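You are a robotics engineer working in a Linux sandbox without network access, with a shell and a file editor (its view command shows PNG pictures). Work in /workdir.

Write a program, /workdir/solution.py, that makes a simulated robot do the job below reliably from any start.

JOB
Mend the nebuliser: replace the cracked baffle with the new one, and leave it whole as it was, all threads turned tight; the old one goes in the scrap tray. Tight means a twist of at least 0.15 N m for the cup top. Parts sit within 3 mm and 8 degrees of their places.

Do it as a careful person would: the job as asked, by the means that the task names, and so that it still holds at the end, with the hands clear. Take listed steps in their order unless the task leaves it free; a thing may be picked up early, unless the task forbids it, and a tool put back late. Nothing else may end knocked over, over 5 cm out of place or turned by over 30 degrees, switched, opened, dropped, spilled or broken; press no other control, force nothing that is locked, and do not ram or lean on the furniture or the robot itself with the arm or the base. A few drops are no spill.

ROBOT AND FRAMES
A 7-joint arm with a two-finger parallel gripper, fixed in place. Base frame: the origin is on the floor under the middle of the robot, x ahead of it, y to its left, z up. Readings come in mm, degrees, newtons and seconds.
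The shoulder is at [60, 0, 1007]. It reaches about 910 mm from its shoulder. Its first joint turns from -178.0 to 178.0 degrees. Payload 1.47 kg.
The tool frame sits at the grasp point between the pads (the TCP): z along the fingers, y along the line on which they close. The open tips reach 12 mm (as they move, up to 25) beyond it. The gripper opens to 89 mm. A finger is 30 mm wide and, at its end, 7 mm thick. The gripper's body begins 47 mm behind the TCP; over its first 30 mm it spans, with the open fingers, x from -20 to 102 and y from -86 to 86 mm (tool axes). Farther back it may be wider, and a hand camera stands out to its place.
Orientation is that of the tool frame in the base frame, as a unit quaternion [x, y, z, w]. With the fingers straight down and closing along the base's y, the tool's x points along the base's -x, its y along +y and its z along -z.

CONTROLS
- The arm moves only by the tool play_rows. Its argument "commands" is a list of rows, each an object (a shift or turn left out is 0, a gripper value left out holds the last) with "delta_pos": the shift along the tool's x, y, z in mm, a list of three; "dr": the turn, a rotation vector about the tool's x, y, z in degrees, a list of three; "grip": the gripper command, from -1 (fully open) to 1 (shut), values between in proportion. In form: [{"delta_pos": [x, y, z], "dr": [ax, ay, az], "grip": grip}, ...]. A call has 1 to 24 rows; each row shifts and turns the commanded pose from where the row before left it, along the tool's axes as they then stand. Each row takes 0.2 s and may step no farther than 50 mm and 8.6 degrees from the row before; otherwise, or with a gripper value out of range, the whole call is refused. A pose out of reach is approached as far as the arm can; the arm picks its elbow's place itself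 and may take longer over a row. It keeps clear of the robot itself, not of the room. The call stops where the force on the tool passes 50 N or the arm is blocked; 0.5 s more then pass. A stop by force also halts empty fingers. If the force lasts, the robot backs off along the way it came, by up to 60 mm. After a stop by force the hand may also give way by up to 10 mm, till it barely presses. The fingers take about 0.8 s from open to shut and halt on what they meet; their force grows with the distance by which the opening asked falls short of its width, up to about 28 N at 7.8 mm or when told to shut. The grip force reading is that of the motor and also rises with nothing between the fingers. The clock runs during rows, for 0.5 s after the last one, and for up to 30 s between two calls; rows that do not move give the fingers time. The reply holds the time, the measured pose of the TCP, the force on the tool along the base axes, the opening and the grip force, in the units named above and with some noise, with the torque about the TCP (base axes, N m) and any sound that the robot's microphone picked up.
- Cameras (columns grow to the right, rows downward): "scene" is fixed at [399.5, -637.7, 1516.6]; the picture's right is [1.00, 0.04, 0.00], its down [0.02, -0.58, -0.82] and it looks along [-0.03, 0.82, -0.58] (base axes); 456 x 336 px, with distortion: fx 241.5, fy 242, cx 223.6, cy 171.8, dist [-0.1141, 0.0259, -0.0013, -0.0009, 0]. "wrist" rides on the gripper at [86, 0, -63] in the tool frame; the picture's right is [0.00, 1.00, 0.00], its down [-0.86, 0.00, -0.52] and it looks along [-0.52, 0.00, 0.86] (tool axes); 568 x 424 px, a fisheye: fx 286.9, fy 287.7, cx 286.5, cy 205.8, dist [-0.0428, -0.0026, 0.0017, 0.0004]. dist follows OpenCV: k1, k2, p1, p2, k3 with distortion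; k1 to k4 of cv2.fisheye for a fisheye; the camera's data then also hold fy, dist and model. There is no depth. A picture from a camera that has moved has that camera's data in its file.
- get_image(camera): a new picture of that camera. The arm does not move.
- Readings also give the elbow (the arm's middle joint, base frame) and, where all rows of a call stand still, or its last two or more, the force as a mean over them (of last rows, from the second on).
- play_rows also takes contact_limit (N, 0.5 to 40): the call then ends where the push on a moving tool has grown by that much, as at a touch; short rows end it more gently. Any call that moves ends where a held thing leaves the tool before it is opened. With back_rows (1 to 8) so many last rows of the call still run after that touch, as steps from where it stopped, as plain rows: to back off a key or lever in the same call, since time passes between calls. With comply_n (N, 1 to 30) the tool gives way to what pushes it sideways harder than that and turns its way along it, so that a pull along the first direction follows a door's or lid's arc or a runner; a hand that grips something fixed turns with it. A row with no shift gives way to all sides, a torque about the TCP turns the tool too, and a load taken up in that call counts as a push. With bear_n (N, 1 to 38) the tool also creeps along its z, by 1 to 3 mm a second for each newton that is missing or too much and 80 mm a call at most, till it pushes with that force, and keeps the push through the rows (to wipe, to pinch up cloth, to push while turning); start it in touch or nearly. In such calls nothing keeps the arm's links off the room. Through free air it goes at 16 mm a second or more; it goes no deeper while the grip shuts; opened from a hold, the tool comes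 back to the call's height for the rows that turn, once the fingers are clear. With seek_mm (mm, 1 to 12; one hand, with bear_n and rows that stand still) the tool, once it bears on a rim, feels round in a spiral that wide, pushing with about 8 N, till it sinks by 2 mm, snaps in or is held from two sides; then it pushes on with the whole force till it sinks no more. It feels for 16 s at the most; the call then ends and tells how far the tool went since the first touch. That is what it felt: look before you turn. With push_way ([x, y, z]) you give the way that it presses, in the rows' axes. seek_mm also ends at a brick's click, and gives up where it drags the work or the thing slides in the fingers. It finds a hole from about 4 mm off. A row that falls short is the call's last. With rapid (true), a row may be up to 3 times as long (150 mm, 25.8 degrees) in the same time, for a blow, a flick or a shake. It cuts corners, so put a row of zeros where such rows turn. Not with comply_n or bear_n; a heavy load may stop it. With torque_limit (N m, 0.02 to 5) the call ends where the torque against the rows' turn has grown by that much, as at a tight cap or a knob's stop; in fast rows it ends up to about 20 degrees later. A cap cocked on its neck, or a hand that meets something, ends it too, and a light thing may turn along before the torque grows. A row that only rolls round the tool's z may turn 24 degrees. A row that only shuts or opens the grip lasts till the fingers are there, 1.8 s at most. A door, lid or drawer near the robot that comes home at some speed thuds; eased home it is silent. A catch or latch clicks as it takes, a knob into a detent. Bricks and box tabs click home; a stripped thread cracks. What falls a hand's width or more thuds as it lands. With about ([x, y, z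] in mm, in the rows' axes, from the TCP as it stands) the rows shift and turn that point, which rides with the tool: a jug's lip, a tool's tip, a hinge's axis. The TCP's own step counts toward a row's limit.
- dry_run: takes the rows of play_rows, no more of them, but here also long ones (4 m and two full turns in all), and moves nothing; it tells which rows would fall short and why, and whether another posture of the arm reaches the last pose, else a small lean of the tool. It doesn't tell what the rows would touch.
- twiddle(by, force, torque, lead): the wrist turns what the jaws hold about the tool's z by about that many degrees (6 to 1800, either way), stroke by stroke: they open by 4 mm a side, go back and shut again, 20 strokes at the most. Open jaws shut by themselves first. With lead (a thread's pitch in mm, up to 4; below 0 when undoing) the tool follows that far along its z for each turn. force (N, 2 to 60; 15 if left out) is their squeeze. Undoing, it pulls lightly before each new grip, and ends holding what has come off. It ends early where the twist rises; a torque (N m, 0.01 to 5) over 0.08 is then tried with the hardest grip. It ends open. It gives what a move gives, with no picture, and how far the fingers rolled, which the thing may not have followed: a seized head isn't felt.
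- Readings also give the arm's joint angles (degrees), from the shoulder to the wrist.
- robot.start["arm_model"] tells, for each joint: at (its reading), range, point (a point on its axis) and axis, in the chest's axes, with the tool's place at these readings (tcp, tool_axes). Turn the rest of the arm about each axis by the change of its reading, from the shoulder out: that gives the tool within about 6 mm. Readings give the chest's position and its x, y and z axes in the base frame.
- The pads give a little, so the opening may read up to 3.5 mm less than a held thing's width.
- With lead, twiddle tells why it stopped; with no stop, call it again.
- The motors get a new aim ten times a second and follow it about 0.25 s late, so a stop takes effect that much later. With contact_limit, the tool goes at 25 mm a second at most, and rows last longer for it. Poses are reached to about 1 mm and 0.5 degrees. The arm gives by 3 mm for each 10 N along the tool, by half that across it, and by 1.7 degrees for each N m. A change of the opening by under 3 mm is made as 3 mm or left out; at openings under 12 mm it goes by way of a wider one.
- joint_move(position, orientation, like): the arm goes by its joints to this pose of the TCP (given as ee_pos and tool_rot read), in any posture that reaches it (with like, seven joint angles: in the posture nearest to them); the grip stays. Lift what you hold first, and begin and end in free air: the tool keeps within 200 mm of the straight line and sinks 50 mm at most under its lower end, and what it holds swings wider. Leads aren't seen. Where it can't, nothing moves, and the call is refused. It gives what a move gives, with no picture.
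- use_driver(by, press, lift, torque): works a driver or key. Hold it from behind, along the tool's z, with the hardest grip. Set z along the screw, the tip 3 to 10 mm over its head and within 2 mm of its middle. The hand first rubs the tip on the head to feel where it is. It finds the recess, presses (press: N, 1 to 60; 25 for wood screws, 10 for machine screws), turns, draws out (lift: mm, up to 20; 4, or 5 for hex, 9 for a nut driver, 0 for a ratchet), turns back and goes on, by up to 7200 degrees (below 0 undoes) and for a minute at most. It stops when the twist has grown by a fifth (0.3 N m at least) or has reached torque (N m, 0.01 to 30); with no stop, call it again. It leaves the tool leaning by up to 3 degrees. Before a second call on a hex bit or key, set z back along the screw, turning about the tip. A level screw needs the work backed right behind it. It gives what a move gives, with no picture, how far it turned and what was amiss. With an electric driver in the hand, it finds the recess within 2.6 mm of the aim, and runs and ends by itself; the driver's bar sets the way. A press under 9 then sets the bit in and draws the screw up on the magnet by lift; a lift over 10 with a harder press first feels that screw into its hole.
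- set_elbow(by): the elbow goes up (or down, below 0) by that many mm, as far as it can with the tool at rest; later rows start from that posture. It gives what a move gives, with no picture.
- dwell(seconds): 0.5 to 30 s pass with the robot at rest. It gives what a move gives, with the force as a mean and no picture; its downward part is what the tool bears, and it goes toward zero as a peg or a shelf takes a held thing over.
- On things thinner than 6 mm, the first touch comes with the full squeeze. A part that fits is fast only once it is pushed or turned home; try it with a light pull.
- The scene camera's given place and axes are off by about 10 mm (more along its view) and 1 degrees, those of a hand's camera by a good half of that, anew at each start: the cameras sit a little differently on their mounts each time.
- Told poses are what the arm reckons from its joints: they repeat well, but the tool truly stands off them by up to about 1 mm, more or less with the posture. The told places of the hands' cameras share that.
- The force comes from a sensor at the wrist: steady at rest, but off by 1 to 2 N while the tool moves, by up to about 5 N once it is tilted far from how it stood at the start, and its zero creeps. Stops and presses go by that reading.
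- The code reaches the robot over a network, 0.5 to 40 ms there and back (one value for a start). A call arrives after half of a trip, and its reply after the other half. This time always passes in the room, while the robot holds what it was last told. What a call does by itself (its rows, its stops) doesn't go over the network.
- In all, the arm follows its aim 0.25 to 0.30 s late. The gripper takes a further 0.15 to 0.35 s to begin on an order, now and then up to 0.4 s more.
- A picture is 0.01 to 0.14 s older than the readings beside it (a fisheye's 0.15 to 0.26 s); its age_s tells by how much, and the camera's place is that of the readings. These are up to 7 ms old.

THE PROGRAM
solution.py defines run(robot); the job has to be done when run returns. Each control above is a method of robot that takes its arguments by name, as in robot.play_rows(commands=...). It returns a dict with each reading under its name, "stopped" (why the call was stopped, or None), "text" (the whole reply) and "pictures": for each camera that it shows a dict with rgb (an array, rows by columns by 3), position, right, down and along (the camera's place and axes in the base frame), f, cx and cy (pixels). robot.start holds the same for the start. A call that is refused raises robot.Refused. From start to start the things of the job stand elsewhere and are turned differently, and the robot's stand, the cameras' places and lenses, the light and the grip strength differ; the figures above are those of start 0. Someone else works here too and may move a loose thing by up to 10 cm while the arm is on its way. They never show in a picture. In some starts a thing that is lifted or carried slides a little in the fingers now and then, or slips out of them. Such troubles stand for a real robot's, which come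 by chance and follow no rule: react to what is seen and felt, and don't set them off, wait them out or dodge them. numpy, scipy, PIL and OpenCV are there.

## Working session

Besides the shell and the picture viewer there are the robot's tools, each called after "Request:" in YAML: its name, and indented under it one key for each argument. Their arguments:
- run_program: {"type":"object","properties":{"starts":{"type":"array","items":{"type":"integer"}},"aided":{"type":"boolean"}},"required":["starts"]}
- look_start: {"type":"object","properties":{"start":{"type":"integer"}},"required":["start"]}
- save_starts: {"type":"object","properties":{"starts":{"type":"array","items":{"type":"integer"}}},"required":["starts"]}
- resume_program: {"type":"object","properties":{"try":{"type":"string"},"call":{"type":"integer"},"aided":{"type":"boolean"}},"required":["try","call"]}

Start 0 reads:
time: 0.0
ee_pos: [386.5, -62.4, 1154.9]
tool_rot: [0.0, 1.0, 0.0, 0.0]
ft_force: [0.0, 0.1, -0.1]
ft_torque: [-0.01, -0.01, 0.0]
width: 88.7
grip_force: 0.1
joint angles: [-34.8, -26.8, 16.6, 110.1, 7.5, 95.7, 160.9]
elbow: [-3.0, 62.0, 1291.1]
chest position: [-0.0, -0.1, 1007.1]
chest axes: [[1.0, -0.0002, 0.0], [0.0002, 1.0, 0.0], [0.0, 0.0, 1.0]]
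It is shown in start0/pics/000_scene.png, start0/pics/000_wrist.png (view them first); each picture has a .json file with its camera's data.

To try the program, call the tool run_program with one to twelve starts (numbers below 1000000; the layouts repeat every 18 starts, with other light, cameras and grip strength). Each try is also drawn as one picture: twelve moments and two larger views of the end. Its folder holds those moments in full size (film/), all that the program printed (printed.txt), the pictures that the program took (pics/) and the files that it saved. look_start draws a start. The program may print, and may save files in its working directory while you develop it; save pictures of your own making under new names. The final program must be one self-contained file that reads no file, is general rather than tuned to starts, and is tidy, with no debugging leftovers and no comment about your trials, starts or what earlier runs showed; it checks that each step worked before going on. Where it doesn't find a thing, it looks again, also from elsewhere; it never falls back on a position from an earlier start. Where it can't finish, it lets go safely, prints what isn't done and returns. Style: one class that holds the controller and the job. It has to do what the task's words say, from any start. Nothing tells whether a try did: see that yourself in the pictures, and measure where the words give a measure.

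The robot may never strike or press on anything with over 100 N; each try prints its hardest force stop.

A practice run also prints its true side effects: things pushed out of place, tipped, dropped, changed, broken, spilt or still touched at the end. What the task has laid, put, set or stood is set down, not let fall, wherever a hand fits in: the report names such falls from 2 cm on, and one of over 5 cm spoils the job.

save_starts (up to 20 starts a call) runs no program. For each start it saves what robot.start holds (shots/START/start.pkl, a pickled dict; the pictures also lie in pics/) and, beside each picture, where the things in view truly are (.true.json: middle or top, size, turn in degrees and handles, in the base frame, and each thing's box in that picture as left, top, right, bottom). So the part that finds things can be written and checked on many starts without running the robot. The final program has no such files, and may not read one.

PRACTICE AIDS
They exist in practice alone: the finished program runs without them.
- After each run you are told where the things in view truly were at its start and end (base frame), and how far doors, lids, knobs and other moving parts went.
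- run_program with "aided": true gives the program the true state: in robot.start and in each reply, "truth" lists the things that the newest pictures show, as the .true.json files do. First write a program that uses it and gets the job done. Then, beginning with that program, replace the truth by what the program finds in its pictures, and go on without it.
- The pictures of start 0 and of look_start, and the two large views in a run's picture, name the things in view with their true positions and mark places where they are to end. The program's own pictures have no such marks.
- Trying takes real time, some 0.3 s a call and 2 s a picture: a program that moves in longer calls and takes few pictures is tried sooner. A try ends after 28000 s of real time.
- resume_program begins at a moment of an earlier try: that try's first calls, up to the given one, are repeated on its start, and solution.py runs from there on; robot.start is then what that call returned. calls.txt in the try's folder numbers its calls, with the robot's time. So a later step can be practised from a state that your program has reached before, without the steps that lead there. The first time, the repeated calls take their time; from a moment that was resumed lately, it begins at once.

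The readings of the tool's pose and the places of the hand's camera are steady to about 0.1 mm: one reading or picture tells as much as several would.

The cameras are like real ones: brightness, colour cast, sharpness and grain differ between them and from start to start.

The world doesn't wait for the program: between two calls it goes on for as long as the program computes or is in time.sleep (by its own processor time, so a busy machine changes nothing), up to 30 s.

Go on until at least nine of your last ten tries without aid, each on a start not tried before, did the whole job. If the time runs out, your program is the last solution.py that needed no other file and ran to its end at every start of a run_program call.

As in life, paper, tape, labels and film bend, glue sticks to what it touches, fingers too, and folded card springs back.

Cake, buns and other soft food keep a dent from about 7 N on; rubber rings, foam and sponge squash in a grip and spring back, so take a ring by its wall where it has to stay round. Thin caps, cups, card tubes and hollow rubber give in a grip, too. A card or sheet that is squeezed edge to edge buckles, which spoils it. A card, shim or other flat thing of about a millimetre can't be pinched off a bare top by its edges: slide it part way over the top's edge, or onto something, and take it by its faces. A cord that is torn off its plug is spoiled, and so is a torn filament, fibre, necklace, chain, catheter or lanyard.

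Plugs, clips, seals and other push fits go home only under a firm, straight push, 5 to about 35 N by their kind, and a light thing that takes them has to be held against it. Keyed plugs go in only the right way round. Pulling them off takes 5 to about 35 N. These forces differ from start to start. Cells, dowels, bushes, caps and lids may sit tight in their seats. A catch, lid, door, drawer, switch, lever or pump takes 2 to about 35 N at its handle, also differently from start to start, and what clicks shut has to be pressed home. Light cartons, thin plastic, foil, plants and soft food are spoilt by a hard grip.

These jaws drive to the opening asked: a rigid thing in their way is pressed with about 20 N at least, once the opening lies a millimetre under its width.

```bash
cd /workdir; ls -laR . | head -50; cat start0/pics/*.json; nproc; free -g
```

```text
.:
total 16
drwxr-xr-x  4 agent agent 4096 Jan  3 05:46 .
drwxr-xr-x 22 root  root  4096 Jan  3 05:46 ..
drwxr-xr-x  2 agent agent 4096 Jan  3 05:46 pics
drwxr-xr-x  3 agent agent 4096 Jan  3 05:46 start0

./pics:
total 8
drwxr-xr-x 2 agent agent 4096 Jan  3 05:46 .
drwxr-xr-x 4 agent agent 4096 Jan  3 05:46 ..

./start0:
total 12
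drwxr-xr-x 3 agent agent 4096 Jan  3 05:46 .
drwxr-xr-x 4 agent agent 4096 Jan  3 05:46 ..
drwxr-xr-x 2 agent agent 4096 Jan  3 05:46 pics

./start0/pics:
total 592
drwxr-xr-x 2 agent agent   4096 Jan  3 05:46 .
drwxr-xr-x 3 agent agent   4096 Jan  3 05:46 ..
-rw-r--r-- 1 agent agent    276 Jan  1  1970 000_scene.json
-rw-r--r-- 1 agent agent 238890 Jan  1  1970 000_scene.png
-rw-r--r-- 1 agent agent    270 Jan  1  1970 000_wrist.json
-rw-r--r-- 1 agent agent 347112 Jan  1  1970 000_wrist.png
{"position": [399.5, -637.7, 1516.6], "right": [0.9992, 0.0404, 0.0], "down": [0.0233, -0.5777, -0.8159], "along": [-0.0329, 0.8152, -0.5782], "f": 241.5, "cx": 223.6, "cy": 171.8, "fy": 242.0, "dist": [-0.1141, 0.0259, -0.0013, -0.0009, 0], "model": "radial", "age_s": 0.084}{"position": [300.6, -62.9, 1218.6], "right": [0.0008, 1.0, 0.0008], "down": [0.8551, -0.0011, 0.5183], "along": [0.5183, 0.0003, -0.8551], "f": 286.9, "cx": 286.5, "cy": 205.8, "fy": 287.7, "dist": [-0.0428, -0.0026, 0.0017, 0.0004], "model": "fisheye", "age_s": 0.199}2
               total        used        free      shared  buff/cache   available
Mem:               3           0           3           0           0           3
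Swap:              0           0           0
```

View /workdir/start0/pics/000_scene.png

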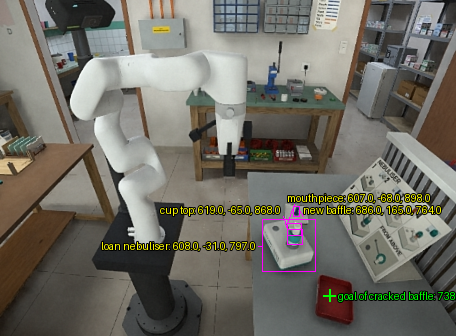

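View /workdir/start0/pics/000_wrist.png

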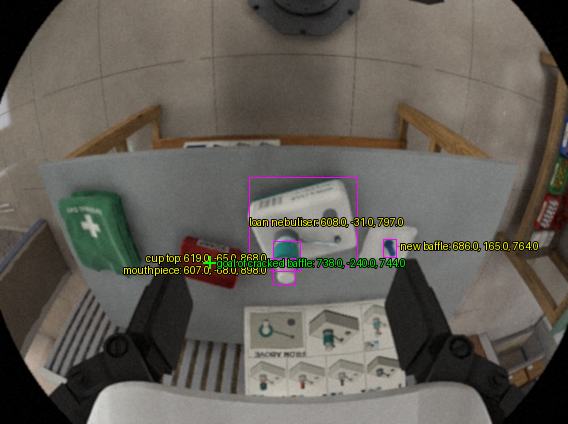

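Request:
save_starts:
  starts: [0,1,2,3,4,5,6,7,8,9,10,11,12,13,14,15,16,17]

```text
shots/0: start.pkl, pics/000_scene.true.json, pics/000_wrist.true.json
shots/1: start.pkl, pics/000_scene.true.json, pics/000_wrist.true.json
shots/2: start.pkl, pics/000_scene.true.json, pics/000_wrist.true.json
shots/3: start.pkl, pics/000_scene.true.json, pics/000_wrist.true.json
shots/4: start.pkl, pics/000_scene.true.json, pics/000_wrist.true.json
shots/5: start.pkl, pics/000_scene.true.json, pics/000_wrist.true.json
shots/6: start.pkl, pics/000_scene.true.json, pics/000_wrist.true.json
shots/7: start.pkl, pics/000_scene.true.json, pics/000_wrist.true.json
shots/8: start.pkl, pics/000_scene.true.json, pics/000_wrist.true.json
shots/9: start.pkl, pics/000_scene.true.json, pics/000_wrist.true.json
shots/10: start.pkl, pics/000_scene.true.json, pics/000_wrist.true.json
shots/11: start.pkl, pics/000_scene.true.json, pics/000_wrist.true.json
shots/12: start.pkl, pics/000_scene.true.json, pics/000_wrist.true.json
shots/13: start.pkl, pics/000_scene.true.json, pics/000_wrist.true.json
shots/14: start.pkl, pics/000_scene.true.json, pics/000_wrist.true.json
shots/15: start.pkl, pics/000_scene.true.json, pics/000_wrist.true.json
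shots/16: start.pkl, pics/000_scene.true.json, pics/000_wrist.true.json
shots/17: start.pkl, pics/000_scene.true.json, pics/000_wrist.true.json
```

Request:
look_start:
  start: 1

```text
time: 0.0
ee_pos: [379.9, -264.9, 1076.0]
tool_rot: [0.0, 1.0, 0.0, 0.0]
ft_force: [0.0, 0.1, 0.0]
ft_torque: [-0.03, -0.01, 0.0]
width: 88.8
grip_force: 0.0
joint angles: [-36.3, -12.4, -2.9, 112.2, -0.7, 80.2, 141.0]
elbow: [49.0, 4.8, 1304.2]
chest position: [0.2, 0.0, 1006.9]
chest axes: [[1.0, 0.0, 0.0], [0.0, 1.0, 0.0], [0.0, 0.0, 1.0]]
pictures: runs/002_start1/pics/000_scene.png, runs/002_start1/pics/000_wrist.png
```

```bash
cd /workdir; ls shots/0 shots/0/pics; cat shots/0/pics/*.true.json; echo; cat shots/1/pics/*wrist.true.json; python3 -c "
import pickle
d=pickle.load(open('shots/0/start.pkl','rb'))
for k,v in d.items():
    if k=='pictures':
        for c,p in v.items(): print(c,{a:(b if a!='rgb' else b.shape) for a,b in p.items()})
    else: print(k,repr(v))
"; python3 -c "import cv2,scipy,numpy,sys;print(cv2.__version__,scipy.__version__,numpy.__version__,sys.version)"; pip list 2>/dev/null
```

```text
shots/0:
pics
start.pkl

shots/0/pics:
000_scene.json
000_scene.png
000_scene.true.json
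000_wrist.json
000_wrist.png
000_wrist.true.json
{"time_s": 0.0, "things": [{"name": "loan nebuliser", "centre": [608.0, -31.0, 797.0], "size": [180.0, 130.0, 114.0], "yaw": -73.0, "tilt": 0, "foot_top_z": [740.0, 854.0], "box": [262, 219, 315, 271]}, {"name": "new baffle", "centre": [686.0, 165.0, 764.0], "size": [24.0, 24.0, 40.0], "yaw": -97.0, "tilt": 0, "foot_top_z": [744.0, 784.0], "box": [293, 206, 299, 216]}, {"name": "cup top", "centre": [619.0, -65.0, 868.0], "size": [45.0, 45.0, 46.0], "yaw": -73.0, "tilt": 0, "foot_top_z": [845.0, 891.0], "box": [287, 229, 302, 244]}, {"name": "mouthpiece", "centre": [607.0, -68.0, 898.0], "size": [27.0, 51.0, 39.0], "yaw": -73.0, "tilt": 0, "foot_top_z": [879.0, 918.0], "box": [287, 223, 301, 235]}, {"name": "scrap tray inside", "top": [738.0, -240.0, 744.0], "size": [124.0, 94.0], "yaw": -107.0}]}{"time_s": 0.0, "things": [{"name": "loan nebuliser", "centre": [608.0, -31.0, 797.0], "size": [180.0, 130.0, 114.0], "yaw": -73.0, "tilt": 0, "foot_top_z": [740.0, 854.0], "box": [249, 177, 357, 266]}, {"name": "new baffle", "centre": [686.0, 165.0, 764.0], "size": [24.0, 24.0, 40.0], "yaw": -97.0, "tilt": 0, "foot_top_z": [744.0, 784.0], "box": [383, 239, 396, 257]}, {"name": "cup top", "centre": [619.0, -65.0, 868.0], "size": [45.0, 45.0, 46.0], "yaw": -73.0, "tilt": 0, "foot_top_z": [845.0, 891.0], "box": [273, 241, 300, 271]}, {"name": "mouthpiece", "centre": [607.0, -68.0, 898.0], "size": [27.0, 51.0, 39.0], "yaw": -73.0, "tilt": 0, "foot_top_z": [879.0, 918.0], "box": [273, 258, 295, 284]}, {"name": "scrap tray inside", "top": [738.0, -240.0, 744.0], "size": [124.0, 94.0], "yaw": -107.0}]}
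{"time_s": 0.0, "things": [{"name": "loan nebuliser", "centre": [608.0, 26.0, 797.0], "size": [180.0, 130.0, 114.0], "yaw": -71.0, "tilt": 0, "foot_top_z": [740.0, 854.0], "box": [391, 201, 491, 297]}, {"name": "new baffle", "centre": [638.0, 274.0, 764.0], "size": [24.0, 24.0, 40.0], "yaw": 97.0, "tilt": 0, "foot_top_z": [744.0, 784.0], "box": [507, 238, 522, 258]}, {"name": "cup top", "centre": [619.0, -7.0, 868.0], "size": [45.0, 45.0, 46.0], "yaw": -71.0, "tilt": 0, "foot_top_z": [845.0, 891.0], "box": [438, 268, 461, 296]}, {"name": "mouthpiece", "centre": [608.0, -11.0, 898.0], "size": [27.0, 51.0, 39.0], "yaw": -71.0, "tilt": 0, "foot_top_z": [879.0, 918.0], "box": [447, 287, 465, 312]}, {"name": "scrap tray inside", "top": [621.0, -222.0, 744.0], "size": [124.0, 94.0], "yaw": -73.0}, {"name": "green t-shirt", "centre": [547.0, -463.0, 792.0], "corners": [[648.0, -561.0, 776.0], [649.0, -372.0, 800.0], [454.0, -373.0, 800.0], [447.0, -551.0, 787.0]], "top_z": 815.0, "own_corners": [[658.0, -438.0, 795.0], [654.0, -514.0, 789.0], [575.0, -530.0, 791.0], [578.0, -401.0, 792.0]], "lies_open": 0.28, "neck": [659.0, -461.0, 791.0], "box": [101, 162, 224, 288]}, {"name": "folded green t-shirt", "centre": [566.0, -460.0, 771.0], "size": [189.0, 229.0, 21.0], "yaw": -89.0, "tilt": 0, "foot_top_z": [761.0, 782.0], "box": [172, 163, 229, 272]}, {"name": "scrap tray", "centre": [621.0, -222.0, 755.0], "size": [140.0, 110.0, 30.0], "yaw": -73.0, "tilt": 0, "foot_top_z": [740.0, 770.0], "box": [263, 214, 357, 284]}, {"name": "folded green t-shirt", "centre": [565.0, -468.0, 750.0], "size": [189.0, 229.0, 21.0], "yaw": -91.0, "tilt": 0, "foot_top_z": [738.0, 762.0], "box": [116, 154, 219, 228]}]}stopped None
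text 'time: 0.0\nee_pos: [386.5, -62.4, 1154.9]\ntool_rot: [0.0, 1.0, 0.0, 0.0]\nft_force: [0.0, 0.1, -0.1]\nft_torque: [-0.01, -0.01, 0.0]\nwidth: 88.7\ngrip_force: 0.1\njoint angles: [-34.8, -26.8, 16.6, 110.1, 7.5, 95.7, 160.9]\nelbow: [-3.0, 62.0, 1291.1]\nchest position: [-0.0, -0.1, 1007.1]\nchest axes: [[1.0, -0.0002, 0.0], [0.0002, 1.0, 0.0], [0.0, 0.0, 1.0]]'
time 0.0
ee_pos [386.5, -62.4, 1154.9]
tool_rot [0.0, 1.0, 0.0, 0.0]
ft_force [0.0, 0.1, -0.1]
ft_torque [-0.01, -0.01, 0.0]
width 88.7
grip_force 0.1
joint angles [-34.8, -26.8, 16.6, 110.1, 7.5, 95.7, 160.9]
elbow [-3.0, 62.0, 1291.1]
chest position [-0.0, -0.1, 1007.1]
chest axes [[1.0, -0.0002, 0.0], [0.0002, 1.0, 0.0], [0.0, 0.0, 1.0]]
scene {'position': array([ 399.5, -637.7, 1516.6]), 'right': array([0.9992, 0.0404, 0.    ]), 'down': array([ 0.0233, -0.5777, -0.8159]), 'along': array([-0.0329,  0.8152, -0.5782]), 'f': 241.5, 'cx': 223.6, 'cy': 171.8, 'fy': 242.0, 'dist': array([-0.1141,  0.0259, -0.0013, -0.0009,  0.    ]), 'model': 'radial', 'age_s': 0.084, 'rgb': (336, 456, 3)}
wrist {'position': array([ 300.6,  -62.9, 1218.6]), 'right': array([8.e-04, 1.e+00, 8.e-04]), 'down': array([ 0.8551, -0.0011,  0.5183]), 'along': array([ 5.183e-01,  3.000e-04, -8.551e-01]), 'f': 286.9, 'cx': 286.5, 'cy': 205.8, 'fy': 287.7, 'dist': array([-0.0428, -0.0026,  0.0017,  0.0004]), 'model': 'fisheye', 'age_s': 0.199, 'rgb': (424, 568, 3)}
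arm_model {'at': [-34.79, -26.84, 16.61, 110.09, 7.46, 95.71, 160.87], 'range': [[-175.0, 175.0], [-116.0, 118.0], [-175.0, 175.0], [-3.0, 181.0], [-175.0, 175.0], [-95.0, 178.0], [-175.0, 175.0]], 'point': [[60.0, 0.0, 0.0], [60.0, 0.0, 0.0], [-48.7, 75.5, 261.4], [-3.2, 62.2, 284.1], [314.8, -37.5, 394.8], [314.8, -37.5, 394.8], [386.6, -62.5, 297.8]], 'axis': [[0.0, 0.0, 1.0], [0.5706, 0.8212, 0.0], [-0.3708, 0.2577, 0.8922], [0.3374, 0.9325, -0.1291], [0.94, -0.3263, 0.0999], [0.3279, 0.9447, 0.0], [0.0004, -0.0001, -1.0]], 'slides': [False, False, False, False, False, False, False], 'tcp': [386.7, -62.5, 148.0], 'tool_axes': [[-1.0, 0.0002, -0.0004], [0.0002, 1.0, -0.0001], [0.0004, -0.0001, -1.0]]}
4.12.0 1.16.1 2.3.5 3.13.15 (main, Aug  5 2026, 12:25:43) [GCC 15.3.0]
```

View /workdir/runs/002_start1/pics/000_scene.png

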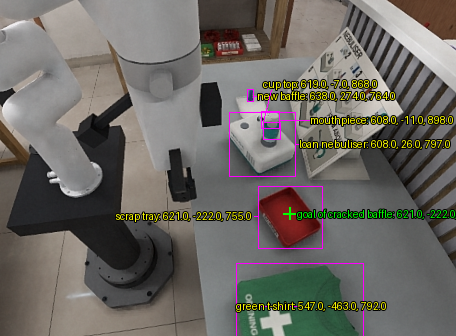

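View /workdir/runs/002_start1/pics/000_wrist.png

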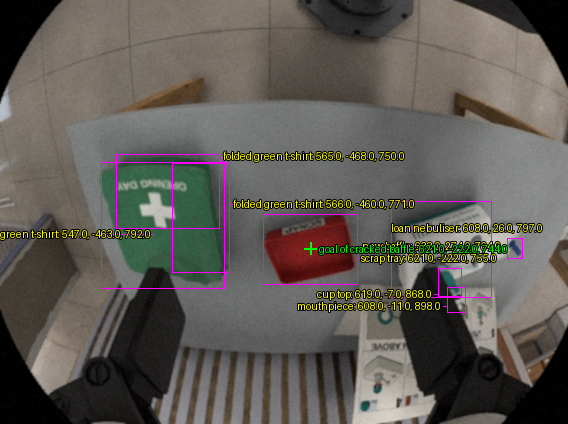

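```bash
cd /workdir; cat > mont.py <<'E'
import sys,cv2,numpy as np
def mont(files,out,cols=3,scale=1.0):
    ims=[cv2.imread(f) if isinstance(f,str) else f for f in files]
    h=max(i.shape[0] for i in ims);w=max(i.shape[1] for i in ims)
    rows=(len(ims)+cols-1)//cols
    M=np.zeros((rows*h,cols*w,3),np.uint8)
    for k,i in enumerate(ims):
        M[k//cols*h:k//cols*h+i.shape[0],k%cols*w:k%cols*w+i.shape[1]]=i
    if scale!=1: M=cv2.resize(M,None,fx=scale,fy=scale,interpolation=cv2.INTER_CUBIC if scale>1 else cv2.INTER_AREA)
    cv2.imwrite(out,M)
if __name__=='__main__':
    mont(sys.argv[4:],sys.argv[1],int(sys.argv[2]),float(sys.argv[3]))
E
python3 mont.py pics/m_scene.png 4 1 $(for i in $(seq 0 17); do echo shots/$i/pics/000_scene.png; done)
python3 mont.py pics/m_wrist.png 4 0.8 $(for i in $(seq 0 17); do echo shots/$i/pics/000_wrist.png; done)
python3 - <<'E'
import json,pickle
for i in range(18):
    T={}
    for c in('scene','wrist'):
        for t in json.load(open(f'shots/{i}/pics/000_{c}.true.json'))['things']: T[t['name']]=t
    d=pickle.load(open(f'shots/{i}/start.pkl','rb'))
    print(i,d['ee_pos'],d['chest position'],d['pictures']['scene']['position'])
    print('   ','; '.join(f"{n[:14]} {[int(x) for x in t.get('centre',t.get('top'))]} {t.get('yaw')}" for n,t in T.items() if n in('loan nebuliser','new baffle','cup top','mouthpiece','scrap tray inside')), [n for n in T if n not in('loan nebuliser','new baffle','cup top','mouthpiece','scrap tray inside','scrap tray')])
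E
```

```text
0 [386.5, -62.4, 1154.9] [-0.0, -0.1, 1007.1] [ 399.5 -637.7 1516.6]
    loan nebuliser [608, -31, 797] -73.0; new baffle [686, 165, 764] -97.0; cup top [619, -65, 868] -73.0; mouthpiece [607, -68, 898] -73.0; scrap tray ins [738, -240, 744] -107.0 []
1 [379.9, -264.9, 1076.0] [0.2, 0.0, 1006.9] [ 401.5 -491.4 1353. ]
    loan nebuliser [608, 26, 797] -71.0; new baffle [638, 274, 764] 97.0; cup top [619, -7, 868] -71.0; mouthpiece [608, -11, 898] -71.0; scrap tray ins [621, -222, 744] -73.0 ['green t-shirt', 'folded green t-shirt']
2 [462.3, 251.3, 1127.2] [0.1, 0.0, 1007.1] [  61.8 -642.2 1360. ]
    loan nebuliser [414, -106, 797] -93.0; new baffle [485, 113, 764] -84.0; cup top [413, -141, 868] -93.0; mouthpiece [400, -140, 898] -93.0; scrap tray ins [552, -327, 744] -77.0 ['white spares tray']
3 [384.8, 73.8, 1098.9] [0.1, 0.2, 1007.1] [ 229.  -489.6 1359.2]
    loan nebuliser [695, 22, 797] -103.0; new baffle [694, 281, 764] -98.0; cup top [688, -12, 868] -103.0; mouthpiece [676, -9, 898] -103.0; scrap tray ins [717, -186, 744] -88.0 []
4 [390.0, 37.5, 1161.4] [0.1, -0.1, 1007.0] [ 407.5 -492.6 1514.5]
    loan nebuliser [507, 30, 797] -78.0; new baffle [561, 261, 764] 92.0; cup top [514, -4, 868] -78.0; mouthpiece [502, -7, 898] -78.0; scrap tray ins [569, -209, 744] -118.0 []
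5 [361.3, -73.4, 1089.0] [-0.2, 0.1, 1007.0] [  53.9 -637.6 1357.6]
    loan nebuliser [689, 77, 797] -75.0; new baffle [595, 318, 764] 20.0; cup top [698, 43, 868] -75.0; mouthpiece [687, 40, 898] -75.0; scrap tray ins [668, -164, 744] -81.0 []
6 [363.6, -287.1, 1106.1] [0.2, -0.0, 1007.0] [ 228.1  489.7 1357.7]
    loan nebuliser [444, -62, 797] -122.0; new baffle [538, 184, 764] -32.0; cup top [425, -92, 868] -122.0; mouthpiece [415, -85, 898] -122.0; scrap tray ins [495, -310, 744] -118.0 ['green t-shirt', 'folded green t-shirt']
7 [415.3, 203.9, 1065.4] [-0.1, -0.2, 1006.9] [ 405.6 -640.  1355.4]
    loan nebuliser [564, -87, 797] -68.0; new baffle [550, 167, 764] -23.0; cup top [577, -119, 868] -68.0; mouthpiece [566, -124, 898] -68.0; scrap tray ins [558, -331, 744] -103.0 ['white spares tray']
8 [363.2, 79.8, 1158.3] [-0.1, 0.0, 1007.0] [  51.6 -638.2 1356.1]
    loan nebuliser [527, -55, 797] -100.0; new baffle [611, 155, 764] 134.0; cup top [521, -90, 868] -100.0; mouthpiece [509, -87, 898] -100.0; scrap tray ins [607, -301, 744] -67.0 []
9 [383.4, 371.5, 1091.9] [0.1, -0.1, 1007.0] [  56.8  495.4 1512.7]
    loan nebuliser [459, 67, 797] -107.0; new baffle [510, 365, 764] -25.0; cup top [448, 34, 868] -107.0; mouthpiece [437, 37, 898] -107.0; scrap tray ins [536, -173, 744] -79.0 ['white spares tray']
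10 [389.3, -186.0, 1128.0] [0.1, 0.1, 1007.0] [ 218.5 -491.2 1353.1]
    loan nebuliser [600, -74, 797] -103.0; new baffle [544, 207, 764] -170.0; cup top [592, -108, 868] -103.0; mouthpiece [581, -105, 898] -103.0; scrap tray ins [599, -285, 744] -98.0 []
11 [354.5, -307.1, 1084.3] [-0.1, -0.0, 1006.9] [ 400.7  491.  1513.2]
    loan nebuliser [558, 8, 797] -107.0; new baffle [504, 255, 764] 93.0; cup top [548, -25, 868] -107.0; mouthpiece [536, -22, 898] -107.0; scrap tray ins [569, -212, 744] -81.0 ['green t-shirt', 'folded green t-shirt']
12 [369.9, 385.1, 1080.0] [0.0, -0.1, 1007.1] [  49.7 -637.7 1516.6]
    loan nebuliser [481, 35, 797] -88.0; new baffle [512, 300, 764] -175.0; cup top [482, 0, 868] -88.0; mouthpiece [469, 0, 898] -88.0; scrap tray ins [515, -214, 744] -119.0 ['white spares tray']
13 [340.1, 244.5, 1143.2] [-0.2, -0.1, 1007.0] [  60.5 -490.7 1359.7]
    loan nebuliser [492, 59, 797] -73.0; new baffle [563, 311, 764] -20.0; cup top [503, 25, 868] -73.0; mouthpiece [491, 22, 898] -73.0; scrap tray ins [562, -172, 744] -65.0 []
14 [381.0, -199.8, 1070.3] [-0.0, -0.0, 1007.0] [ 392.   641.3 1516. ]
    loan nebuliser [535, -23, 797] -99.0; new baffle [504, 166, 764] -91.0; cup top [529, -58, 868] -99.0; mouthpiece [517, -56, 898] -99.0; scrap tray ins [539, -252, 744] -113.0 ['green t-shirt', 'folded green t-shirt']
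15 [461.3, -39.4, 1169.0] [0.1, 0.2, 1006.9] [ 407.2  639.  1357.9]
    loan nebuliser [539, -50, 797] -104.0; new baffle [538, 202, 764] -17.0; cup top [531, -84, 868] -104.0; mouthpiece [519, -81, 898] -104.0; scrap tray ins [562, -300, 744] -99.0 []
16 [442.9, -177.3, 1127.3] [-0.1, 0.2, 1007.0] [ 401.2 -637.5 1357. ]
    loan nebuliser [614, -132, 797] -80.0; new baffle [684, 109, 764] 1.0; cup top [620, -166, 868] -80.0; mouthpiece [608, -168, 898] -80.0; scrap tray ins [665, -356, 744] -81.0 []
17 [404.4, -227.6, 1127.5] [-0.1, 0.1, 1007.1] [ 226.8  641.2 1515. ]
    loan nebuliser [660, 51, 797] -83.0; new baffle [595, 258, 764] -173.0; cup top [664, 17, 868] -83.0; mouthpiece [652, 15, 898] -83.0; scrap tray ins [609, -222, 744] -80.0 ['green t-shirt']
```

View /workdir/pics/m_scene.png

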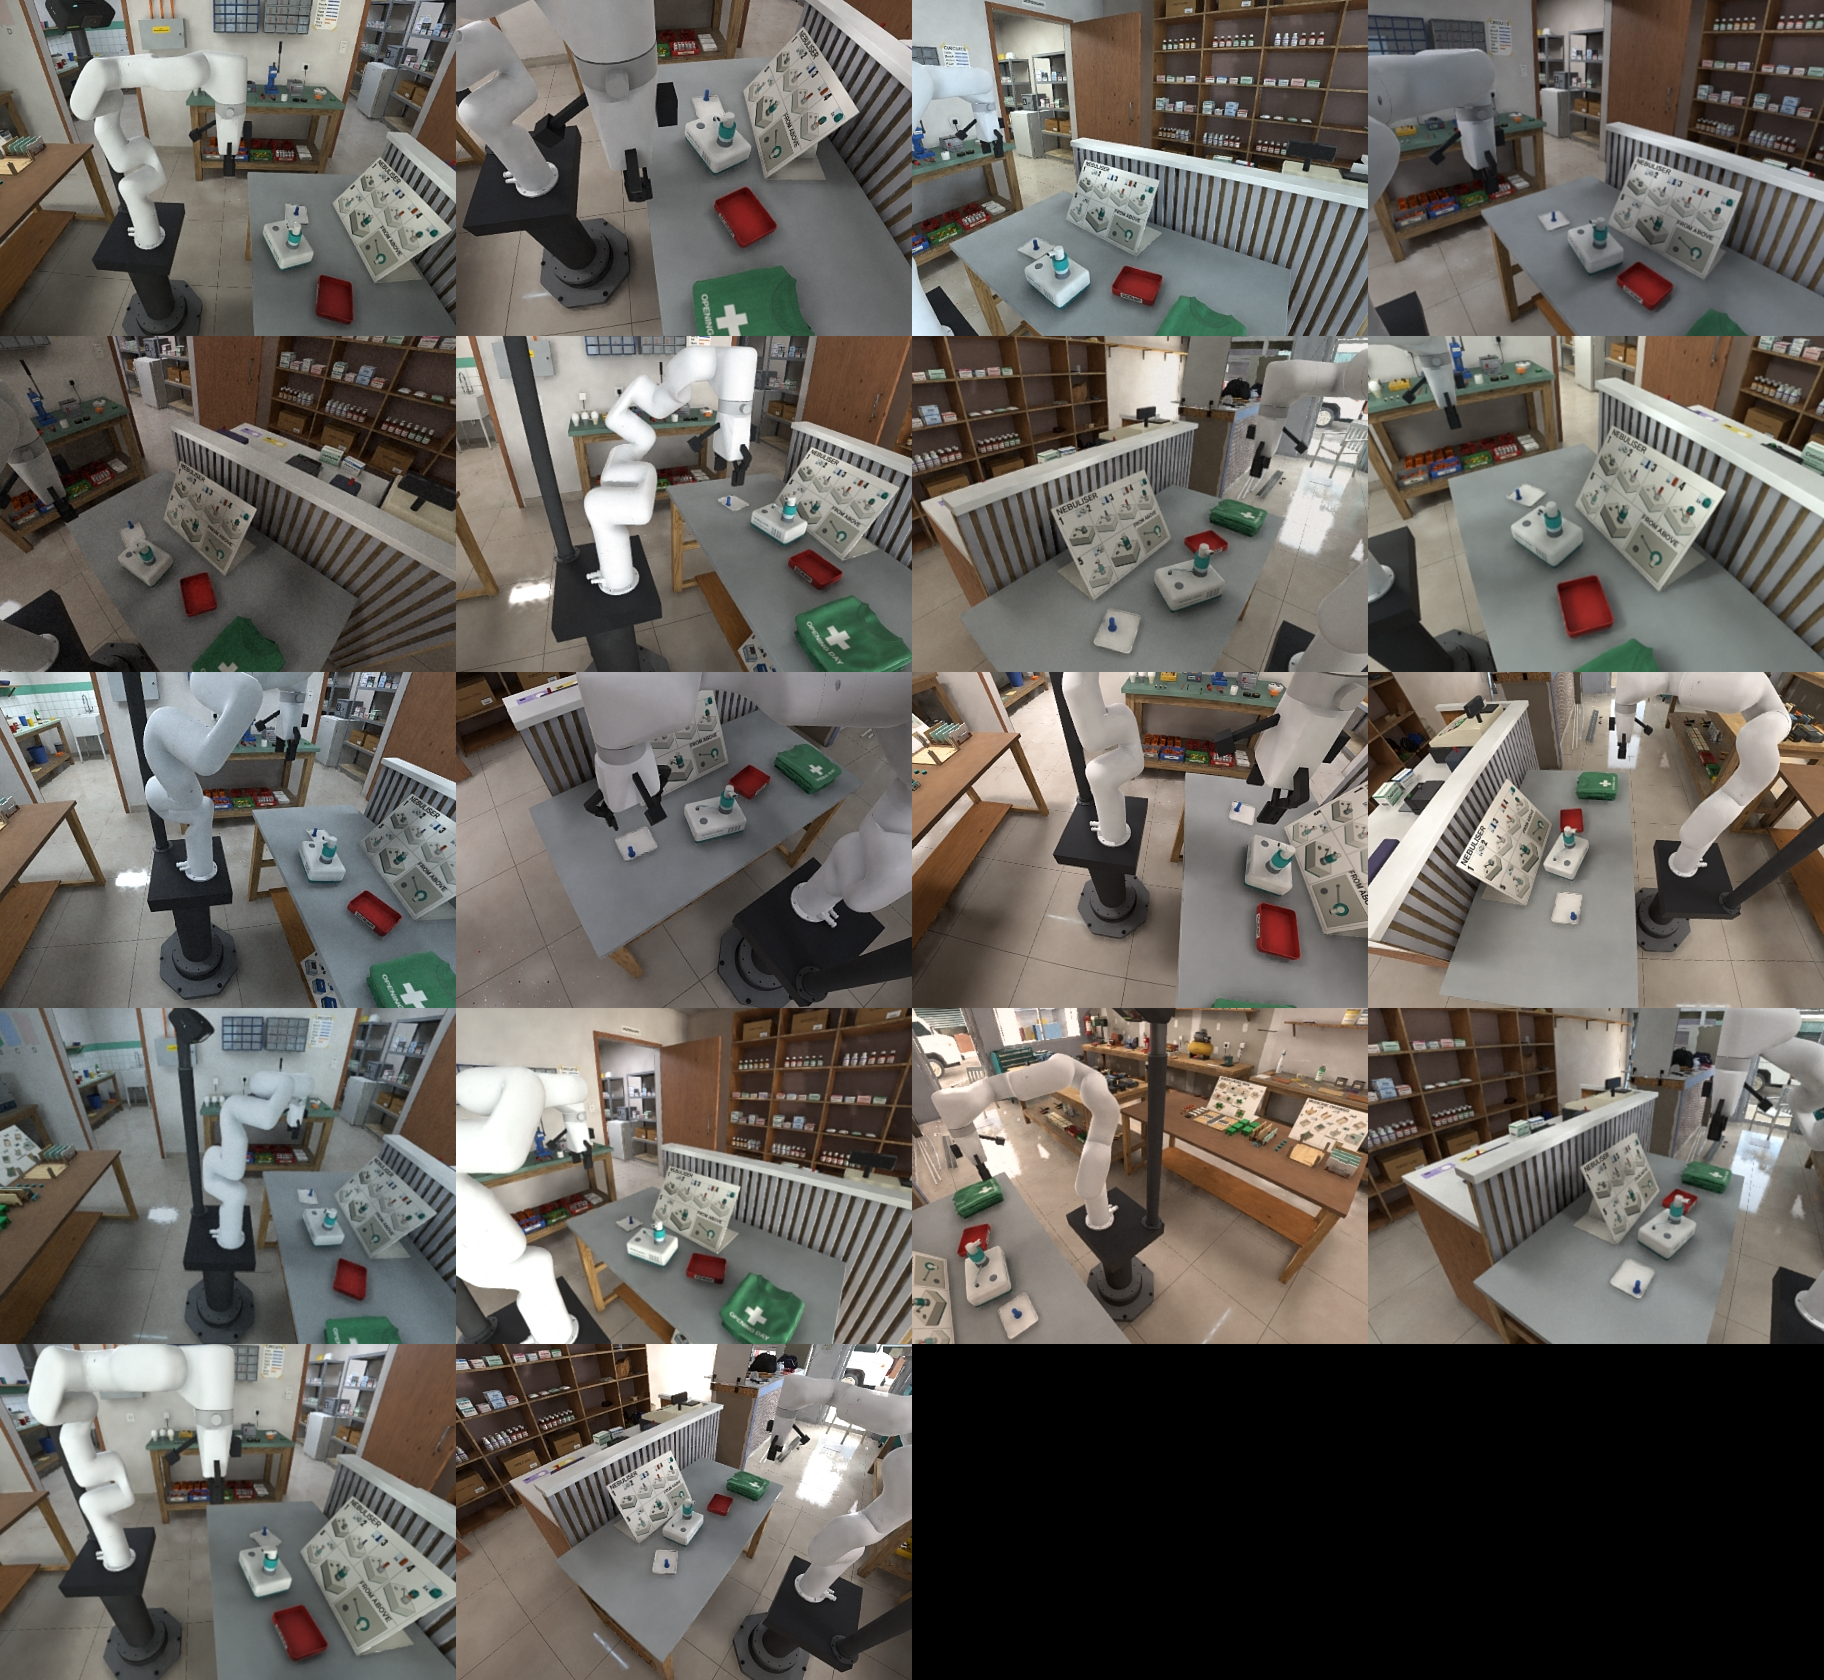

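View /workdir/pics/m_wrist.png

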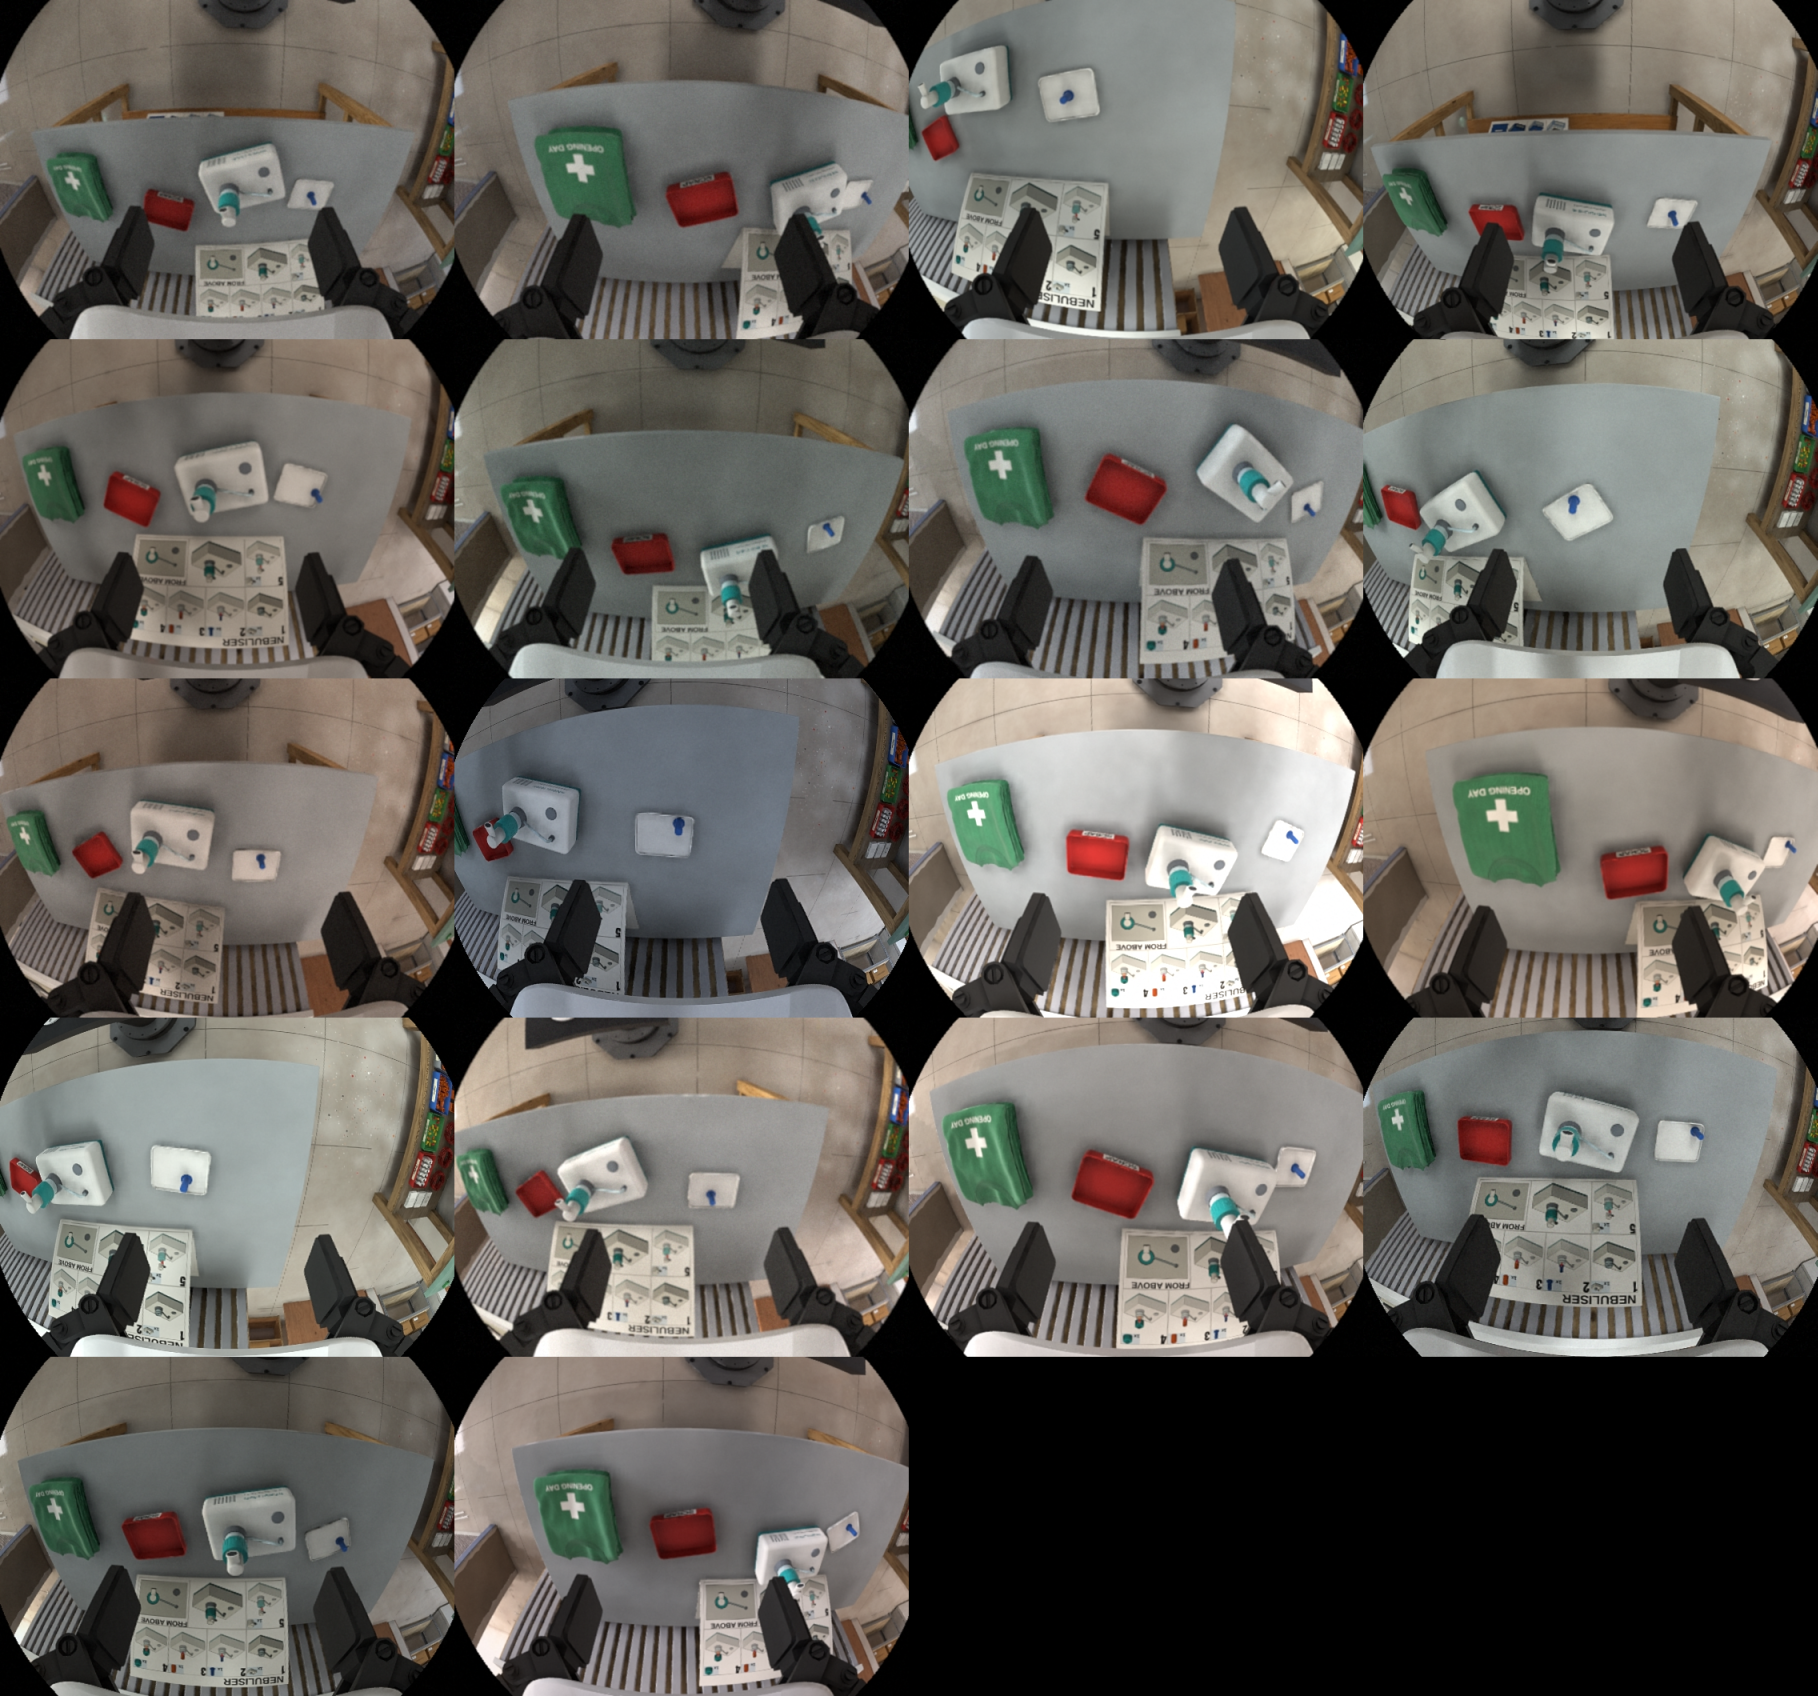

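```bash
cd /workdir; cat > lib.py <<'E'
import numpy as np, cv2, pickle, time
from scipy.spatial.transform import Rotation as Rot
DOWN=np.array([[-1.,0,0],[0,1,0],[0,0,-1]])
def Rz(a): return Rot.from_euler('z',a,degrees=True).as_matrix()
def Ry(a): return Rot.from_euler('y',a,degrees=True).as_matrix()
def Rx(a): return Rot.from_euler('x',a,degrees=True).as_matrix()
CAM=np.array([86.,0,-63])
class B:
    def __init__(s,robot):
        s.r=robot; s.last=robot.start; s.n=0; s.T={}; s.upd(robot.start)
    def upd(s,r,show=False):
        if 'ee_pos' in r: s.last=r
        t=r.get('truth')
        if t:
            if isinstance(t,dict): t=t.get('things',t)
            for x in t: s.T[x['name']]=x
        if show: print('   >>',' | '.join(l for l in r['text'].split('\n') if not l.startswith(('chest','elbow','truth','pictures'))))
        return r
    @property
    def p(s): return np.array(s.last['ee_pos'])
    @property
    def R(s): return Rot.from_quat(s.last['tool_rot']).as_matrix()
    def rows(s,p,R=None,step=40,ang=8):
        p0,R0=s.p,s.R
        if R is None: R=R0
        rv=Rot.from_matrix(R0.T@R).as_rotvec(degrees=True)
        d=np.array(p,float)-p0
        n=int(max(1,np.ceil(np.linalg.norm(d)/step),np.ceil(np.linalg.norm(rv)/ang)))
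        out=[]
        for i in range(n):
            Ri=R0@Rot.from_rotvec(rv*i/n,degrees=True).as_matrix()
            out.append(dict(delta_pos=(Ri.T@d/n).tolist(),dr=(rv/n).tolist()))
        return out
    def go(s,p,R=None,step=40,ang=8,show=True,still=0,**k):
        if R is None: R=s.R
        while True:
            rows=s.rows(p,R,step,ang)+[{'delta_pos':[0,0,0]}]*still
            r=s.upd(s.r.play_rows(commands=rows[:24],**k),show)
            if len(rows)<=24 or r['stopped']: return r
    def grip(s,g,show=True,**k):
        return s.upd(s.r.play_rows(commands=[dict(grip=g)],**k),show)
    def width(s,w,**k): return s.grip(float(np.clip(1-2*w/89,-1,1)),**k)
    def pic(s,name,cam='wrist'):
        r=s.upd(s.r.get_image(camera=cam))
        P=dict(r['pictures'][cam]); P['ee']=s.p; P['R']=s.R; P['truth']=r.get('truth'); P['width']=s.last['width']
        pickle.dump(P,open(f'{s.n:02d}_{name}.pkl','wb')); cv2.imwrite(f'my{s.n:02d}_{name}.png',P['rgb'][...,::-1]); s.n+=1
        return P
    def look(s,target,az,el,dist,name):
        # camera looks along azimuth az, el degrees below level
        R=Rz(az)@Ry(-(58.8-el))@DOWN
        al=R@np.array([-0.518,0,0.855])
        c=np.array(target)-al*dist
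        s.go(c-R@CAM,R); return s.pic(name)
    def tr(s,*names):
        for n,t in s.T.items():
            if not names or any(k in n for k in names): print('   T',{k:v for k,v in t.items() if k!='box'})
E
cat > e1.py <<'E'
def run(robot):
    b=B(robot); print(robot.start.get('truth'))
    c=np.array(b.T['cup top']['centre']); nb=np.array(b.T['new baffle']['centre'])
    r=b.go(b.p+[0,0,-10]); print(r.keys(), r['pictures'].keys()); print(r['text'])
    b.look([880,20,900],0,35,300,'board')
    b.look([880,110,920],0,35,200,'board')
    b.look([880,-40,920],0,35,200,'board')
    b.look(c,0,58.8,220,'neb')
    b.look(c,0,20,190,'neb')
    b.look(c,60,20,190,'neb')
    b.look(c,60,58,250,'neb')
    b.look(nb+[0,0,200],0,58.8,150,'nb')
    b.look(nb,0,58.8,160,'nb')
    b.tr()
E
cat lib.py e1.py > solution.py
```

```text
(no output)
```

Request:
run_program:
  starts: [0]
  aided: true

```text
start 0: the program ran to its end; ended at 23 s after 19 calls; force stops 0; side effects: none; picture: runs/003_start0/film.png
truly, at the start (base frame, mm): loan nebuliser middle [608.0, -31.0, 797.0], turned -73.0 degrees; new baffle middle [686.0, 165.0, 764.0], turned -97.0 degrees; cup top middle [619.0, -65.0, 868.0], turned -73.0 degrees; mouthpiece middle [607.0, -68.0, 898.0], turned -73.0 degrees; scrap tray inside top [738.0, -240.0, 744.0], turned -107.0 degrees
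truly, at the end (base frame, mm): loan nebuliser middle [608.0, -31.0, 797.0], turned -73.0 degrees; new baffle middle [686.0, 165.0, 764.0], turned -97.0 degrees; cup top middle [619.0, -65.0, 868.0], turned -73.0 degrees; mouthpiece middle [607.0, -68.0, 898.0], turned -73.0 degrees; scrap tray inside top [738.0, -240.0, 744.0], turned -107.0 degrees; white spares tray middle [686.0, 165.0, 744.0], turned -97.0 degrees; nebuliser leaflet middle [988.0, 40.0, 873.0], turned -86.0 degrees; scrap tray middle [738.0, -240.0, 755.0], turned -107.0 degrees
[-0.502, 0.865, 0.004, 0.006] | ft_force: [-0.2, 0.0, 0.2] | ft_torque: [0.0, -0.03, 0.0] | width: 88.7 | grip_force: 0.0 | joint angles: [-36.8, 14.9, 29.4, 91.9, -6.7, 74.8, 113.3] | joints allow a turn about the tool's z of: [60.0, -320.0]
   >> time: 21.4 | ee_pos: [694.2, 165.2, 1027.7] | tool_rot: [0.0, 1.0, -0.002, -0.001] | ft_force: [-0.3, 0.5, -0.2] | ft_torque: [-0.05, -0.03, -0.01] | width: 88.7 | grip_force: 0.1 | joint angles: [37.0, 68.0, -101.9, 38.2, 84.7, 114.4, 175.3] | joints allow a turn about the tool's z of: [0.0, -350.0]
   >> time: 23.1 | ee_pos: [689.5, 165.2, 839.1] | tool_rot: [0.001, 1.0, -0.001, 0.0] | ft_force: [0.0, 0.2, 0.0] | ft_torque: [-0.02, 0.01, 0.0] | width: 88.7 | grip_force: 0.1 | joint angles: [54.8, 86.8, -98.6, 71.1, 89.7, 99.2, 163.5] | joints allow a turn about the tool's z of: [10.0, -340.0]
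   T {'name': 'loan nebuliser', 'centre': [608.0, -31.0, 797.0], 'size': [180.0, 130.0, 114.0], 'yaw': -73.0, 'tilt': 0, 'foot_top_z': [740.0, 854.0]}
   T {'name': 'new baffle', 'centre': [686.0, 165.0, 764.0], 'size': [24.0, 24.0, 40.0], 'yaw': -97.0, 'tilt': 0, 'foot_top_z': [744.0, 784.0]}
   T {'name': 'cup top', 'centre': [619.0, -65.0, 868.0], 'size': [45.0, 45.0, 46.0], 'yaw': -73.0, 'tilt': 0, 'foot_top_z': [845.0, 891.0]}
   T {'name': 'mouthpiece', 'centre': [607.0, -68.0, 898.0], 'size': [27.0, 51.0, 39.0], 'yaw': -73.0, 'tilt': 0, 'foot_top_z': [879.0, 918.0]}
   T {'name': 'scrap tray inside', 'top': [738.0, -240.0, 744.0], 'size': [124.0, 94.0], 'yaw': -107.0}
   T {'name': 'nebuliser leaflet', 'centre': [988.0, 40.0, 873.0], 'size': [420.0, 193.0, 265.0], 'yaw': -86.0, 'tilt': 0, 'foot_top_z': [740.0, 1005.0]}
   T {'name': 'white spares tray', 'centre': [686.0, 165.0, 744.0], 'size': [120.0, 100.0, 9.0], 'yaw': -97.0, 'tilt': 0, 'foot_top_z': [740.0, 749.0]}
   T {'name': 'scrap tray', 'centre': [738.0, -240.0, 755.0], 'size': [140.0, 110.0, 30.0], 'yaw': -107.0, 'tilt': 0, 'foot_top_z': [740.0, 770.0]}
   T {'name': 'green t-shirt', 'centre': [647.0, -513.0, 792.0], 'corners': [[748.0, -612.0, 776.0], [749.0, -423.0, 800.0], [554.0, -424.0, 800.0], [547.0, -601.0, 787.0]], 'top_z': 815.0, 'own_corners': [[757.0, -488.0, 795.0], [754.0, -564.0, 789.0], [675.0, -580.0, 791.0], [678.0, -451.0, 792.0]], 'lies_open': 0.28, 'neck': [759.0, -511.0, 791.0]}
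   T {'name': 'folded green t-shirt', 'centre': [665.0, -519.0, 750.0], 'size': [189.0, 229.0, 21.0], 'yaw': -91.0, 'tilt': 0, 'foot_top_z': [738.0, 762.0]}
```

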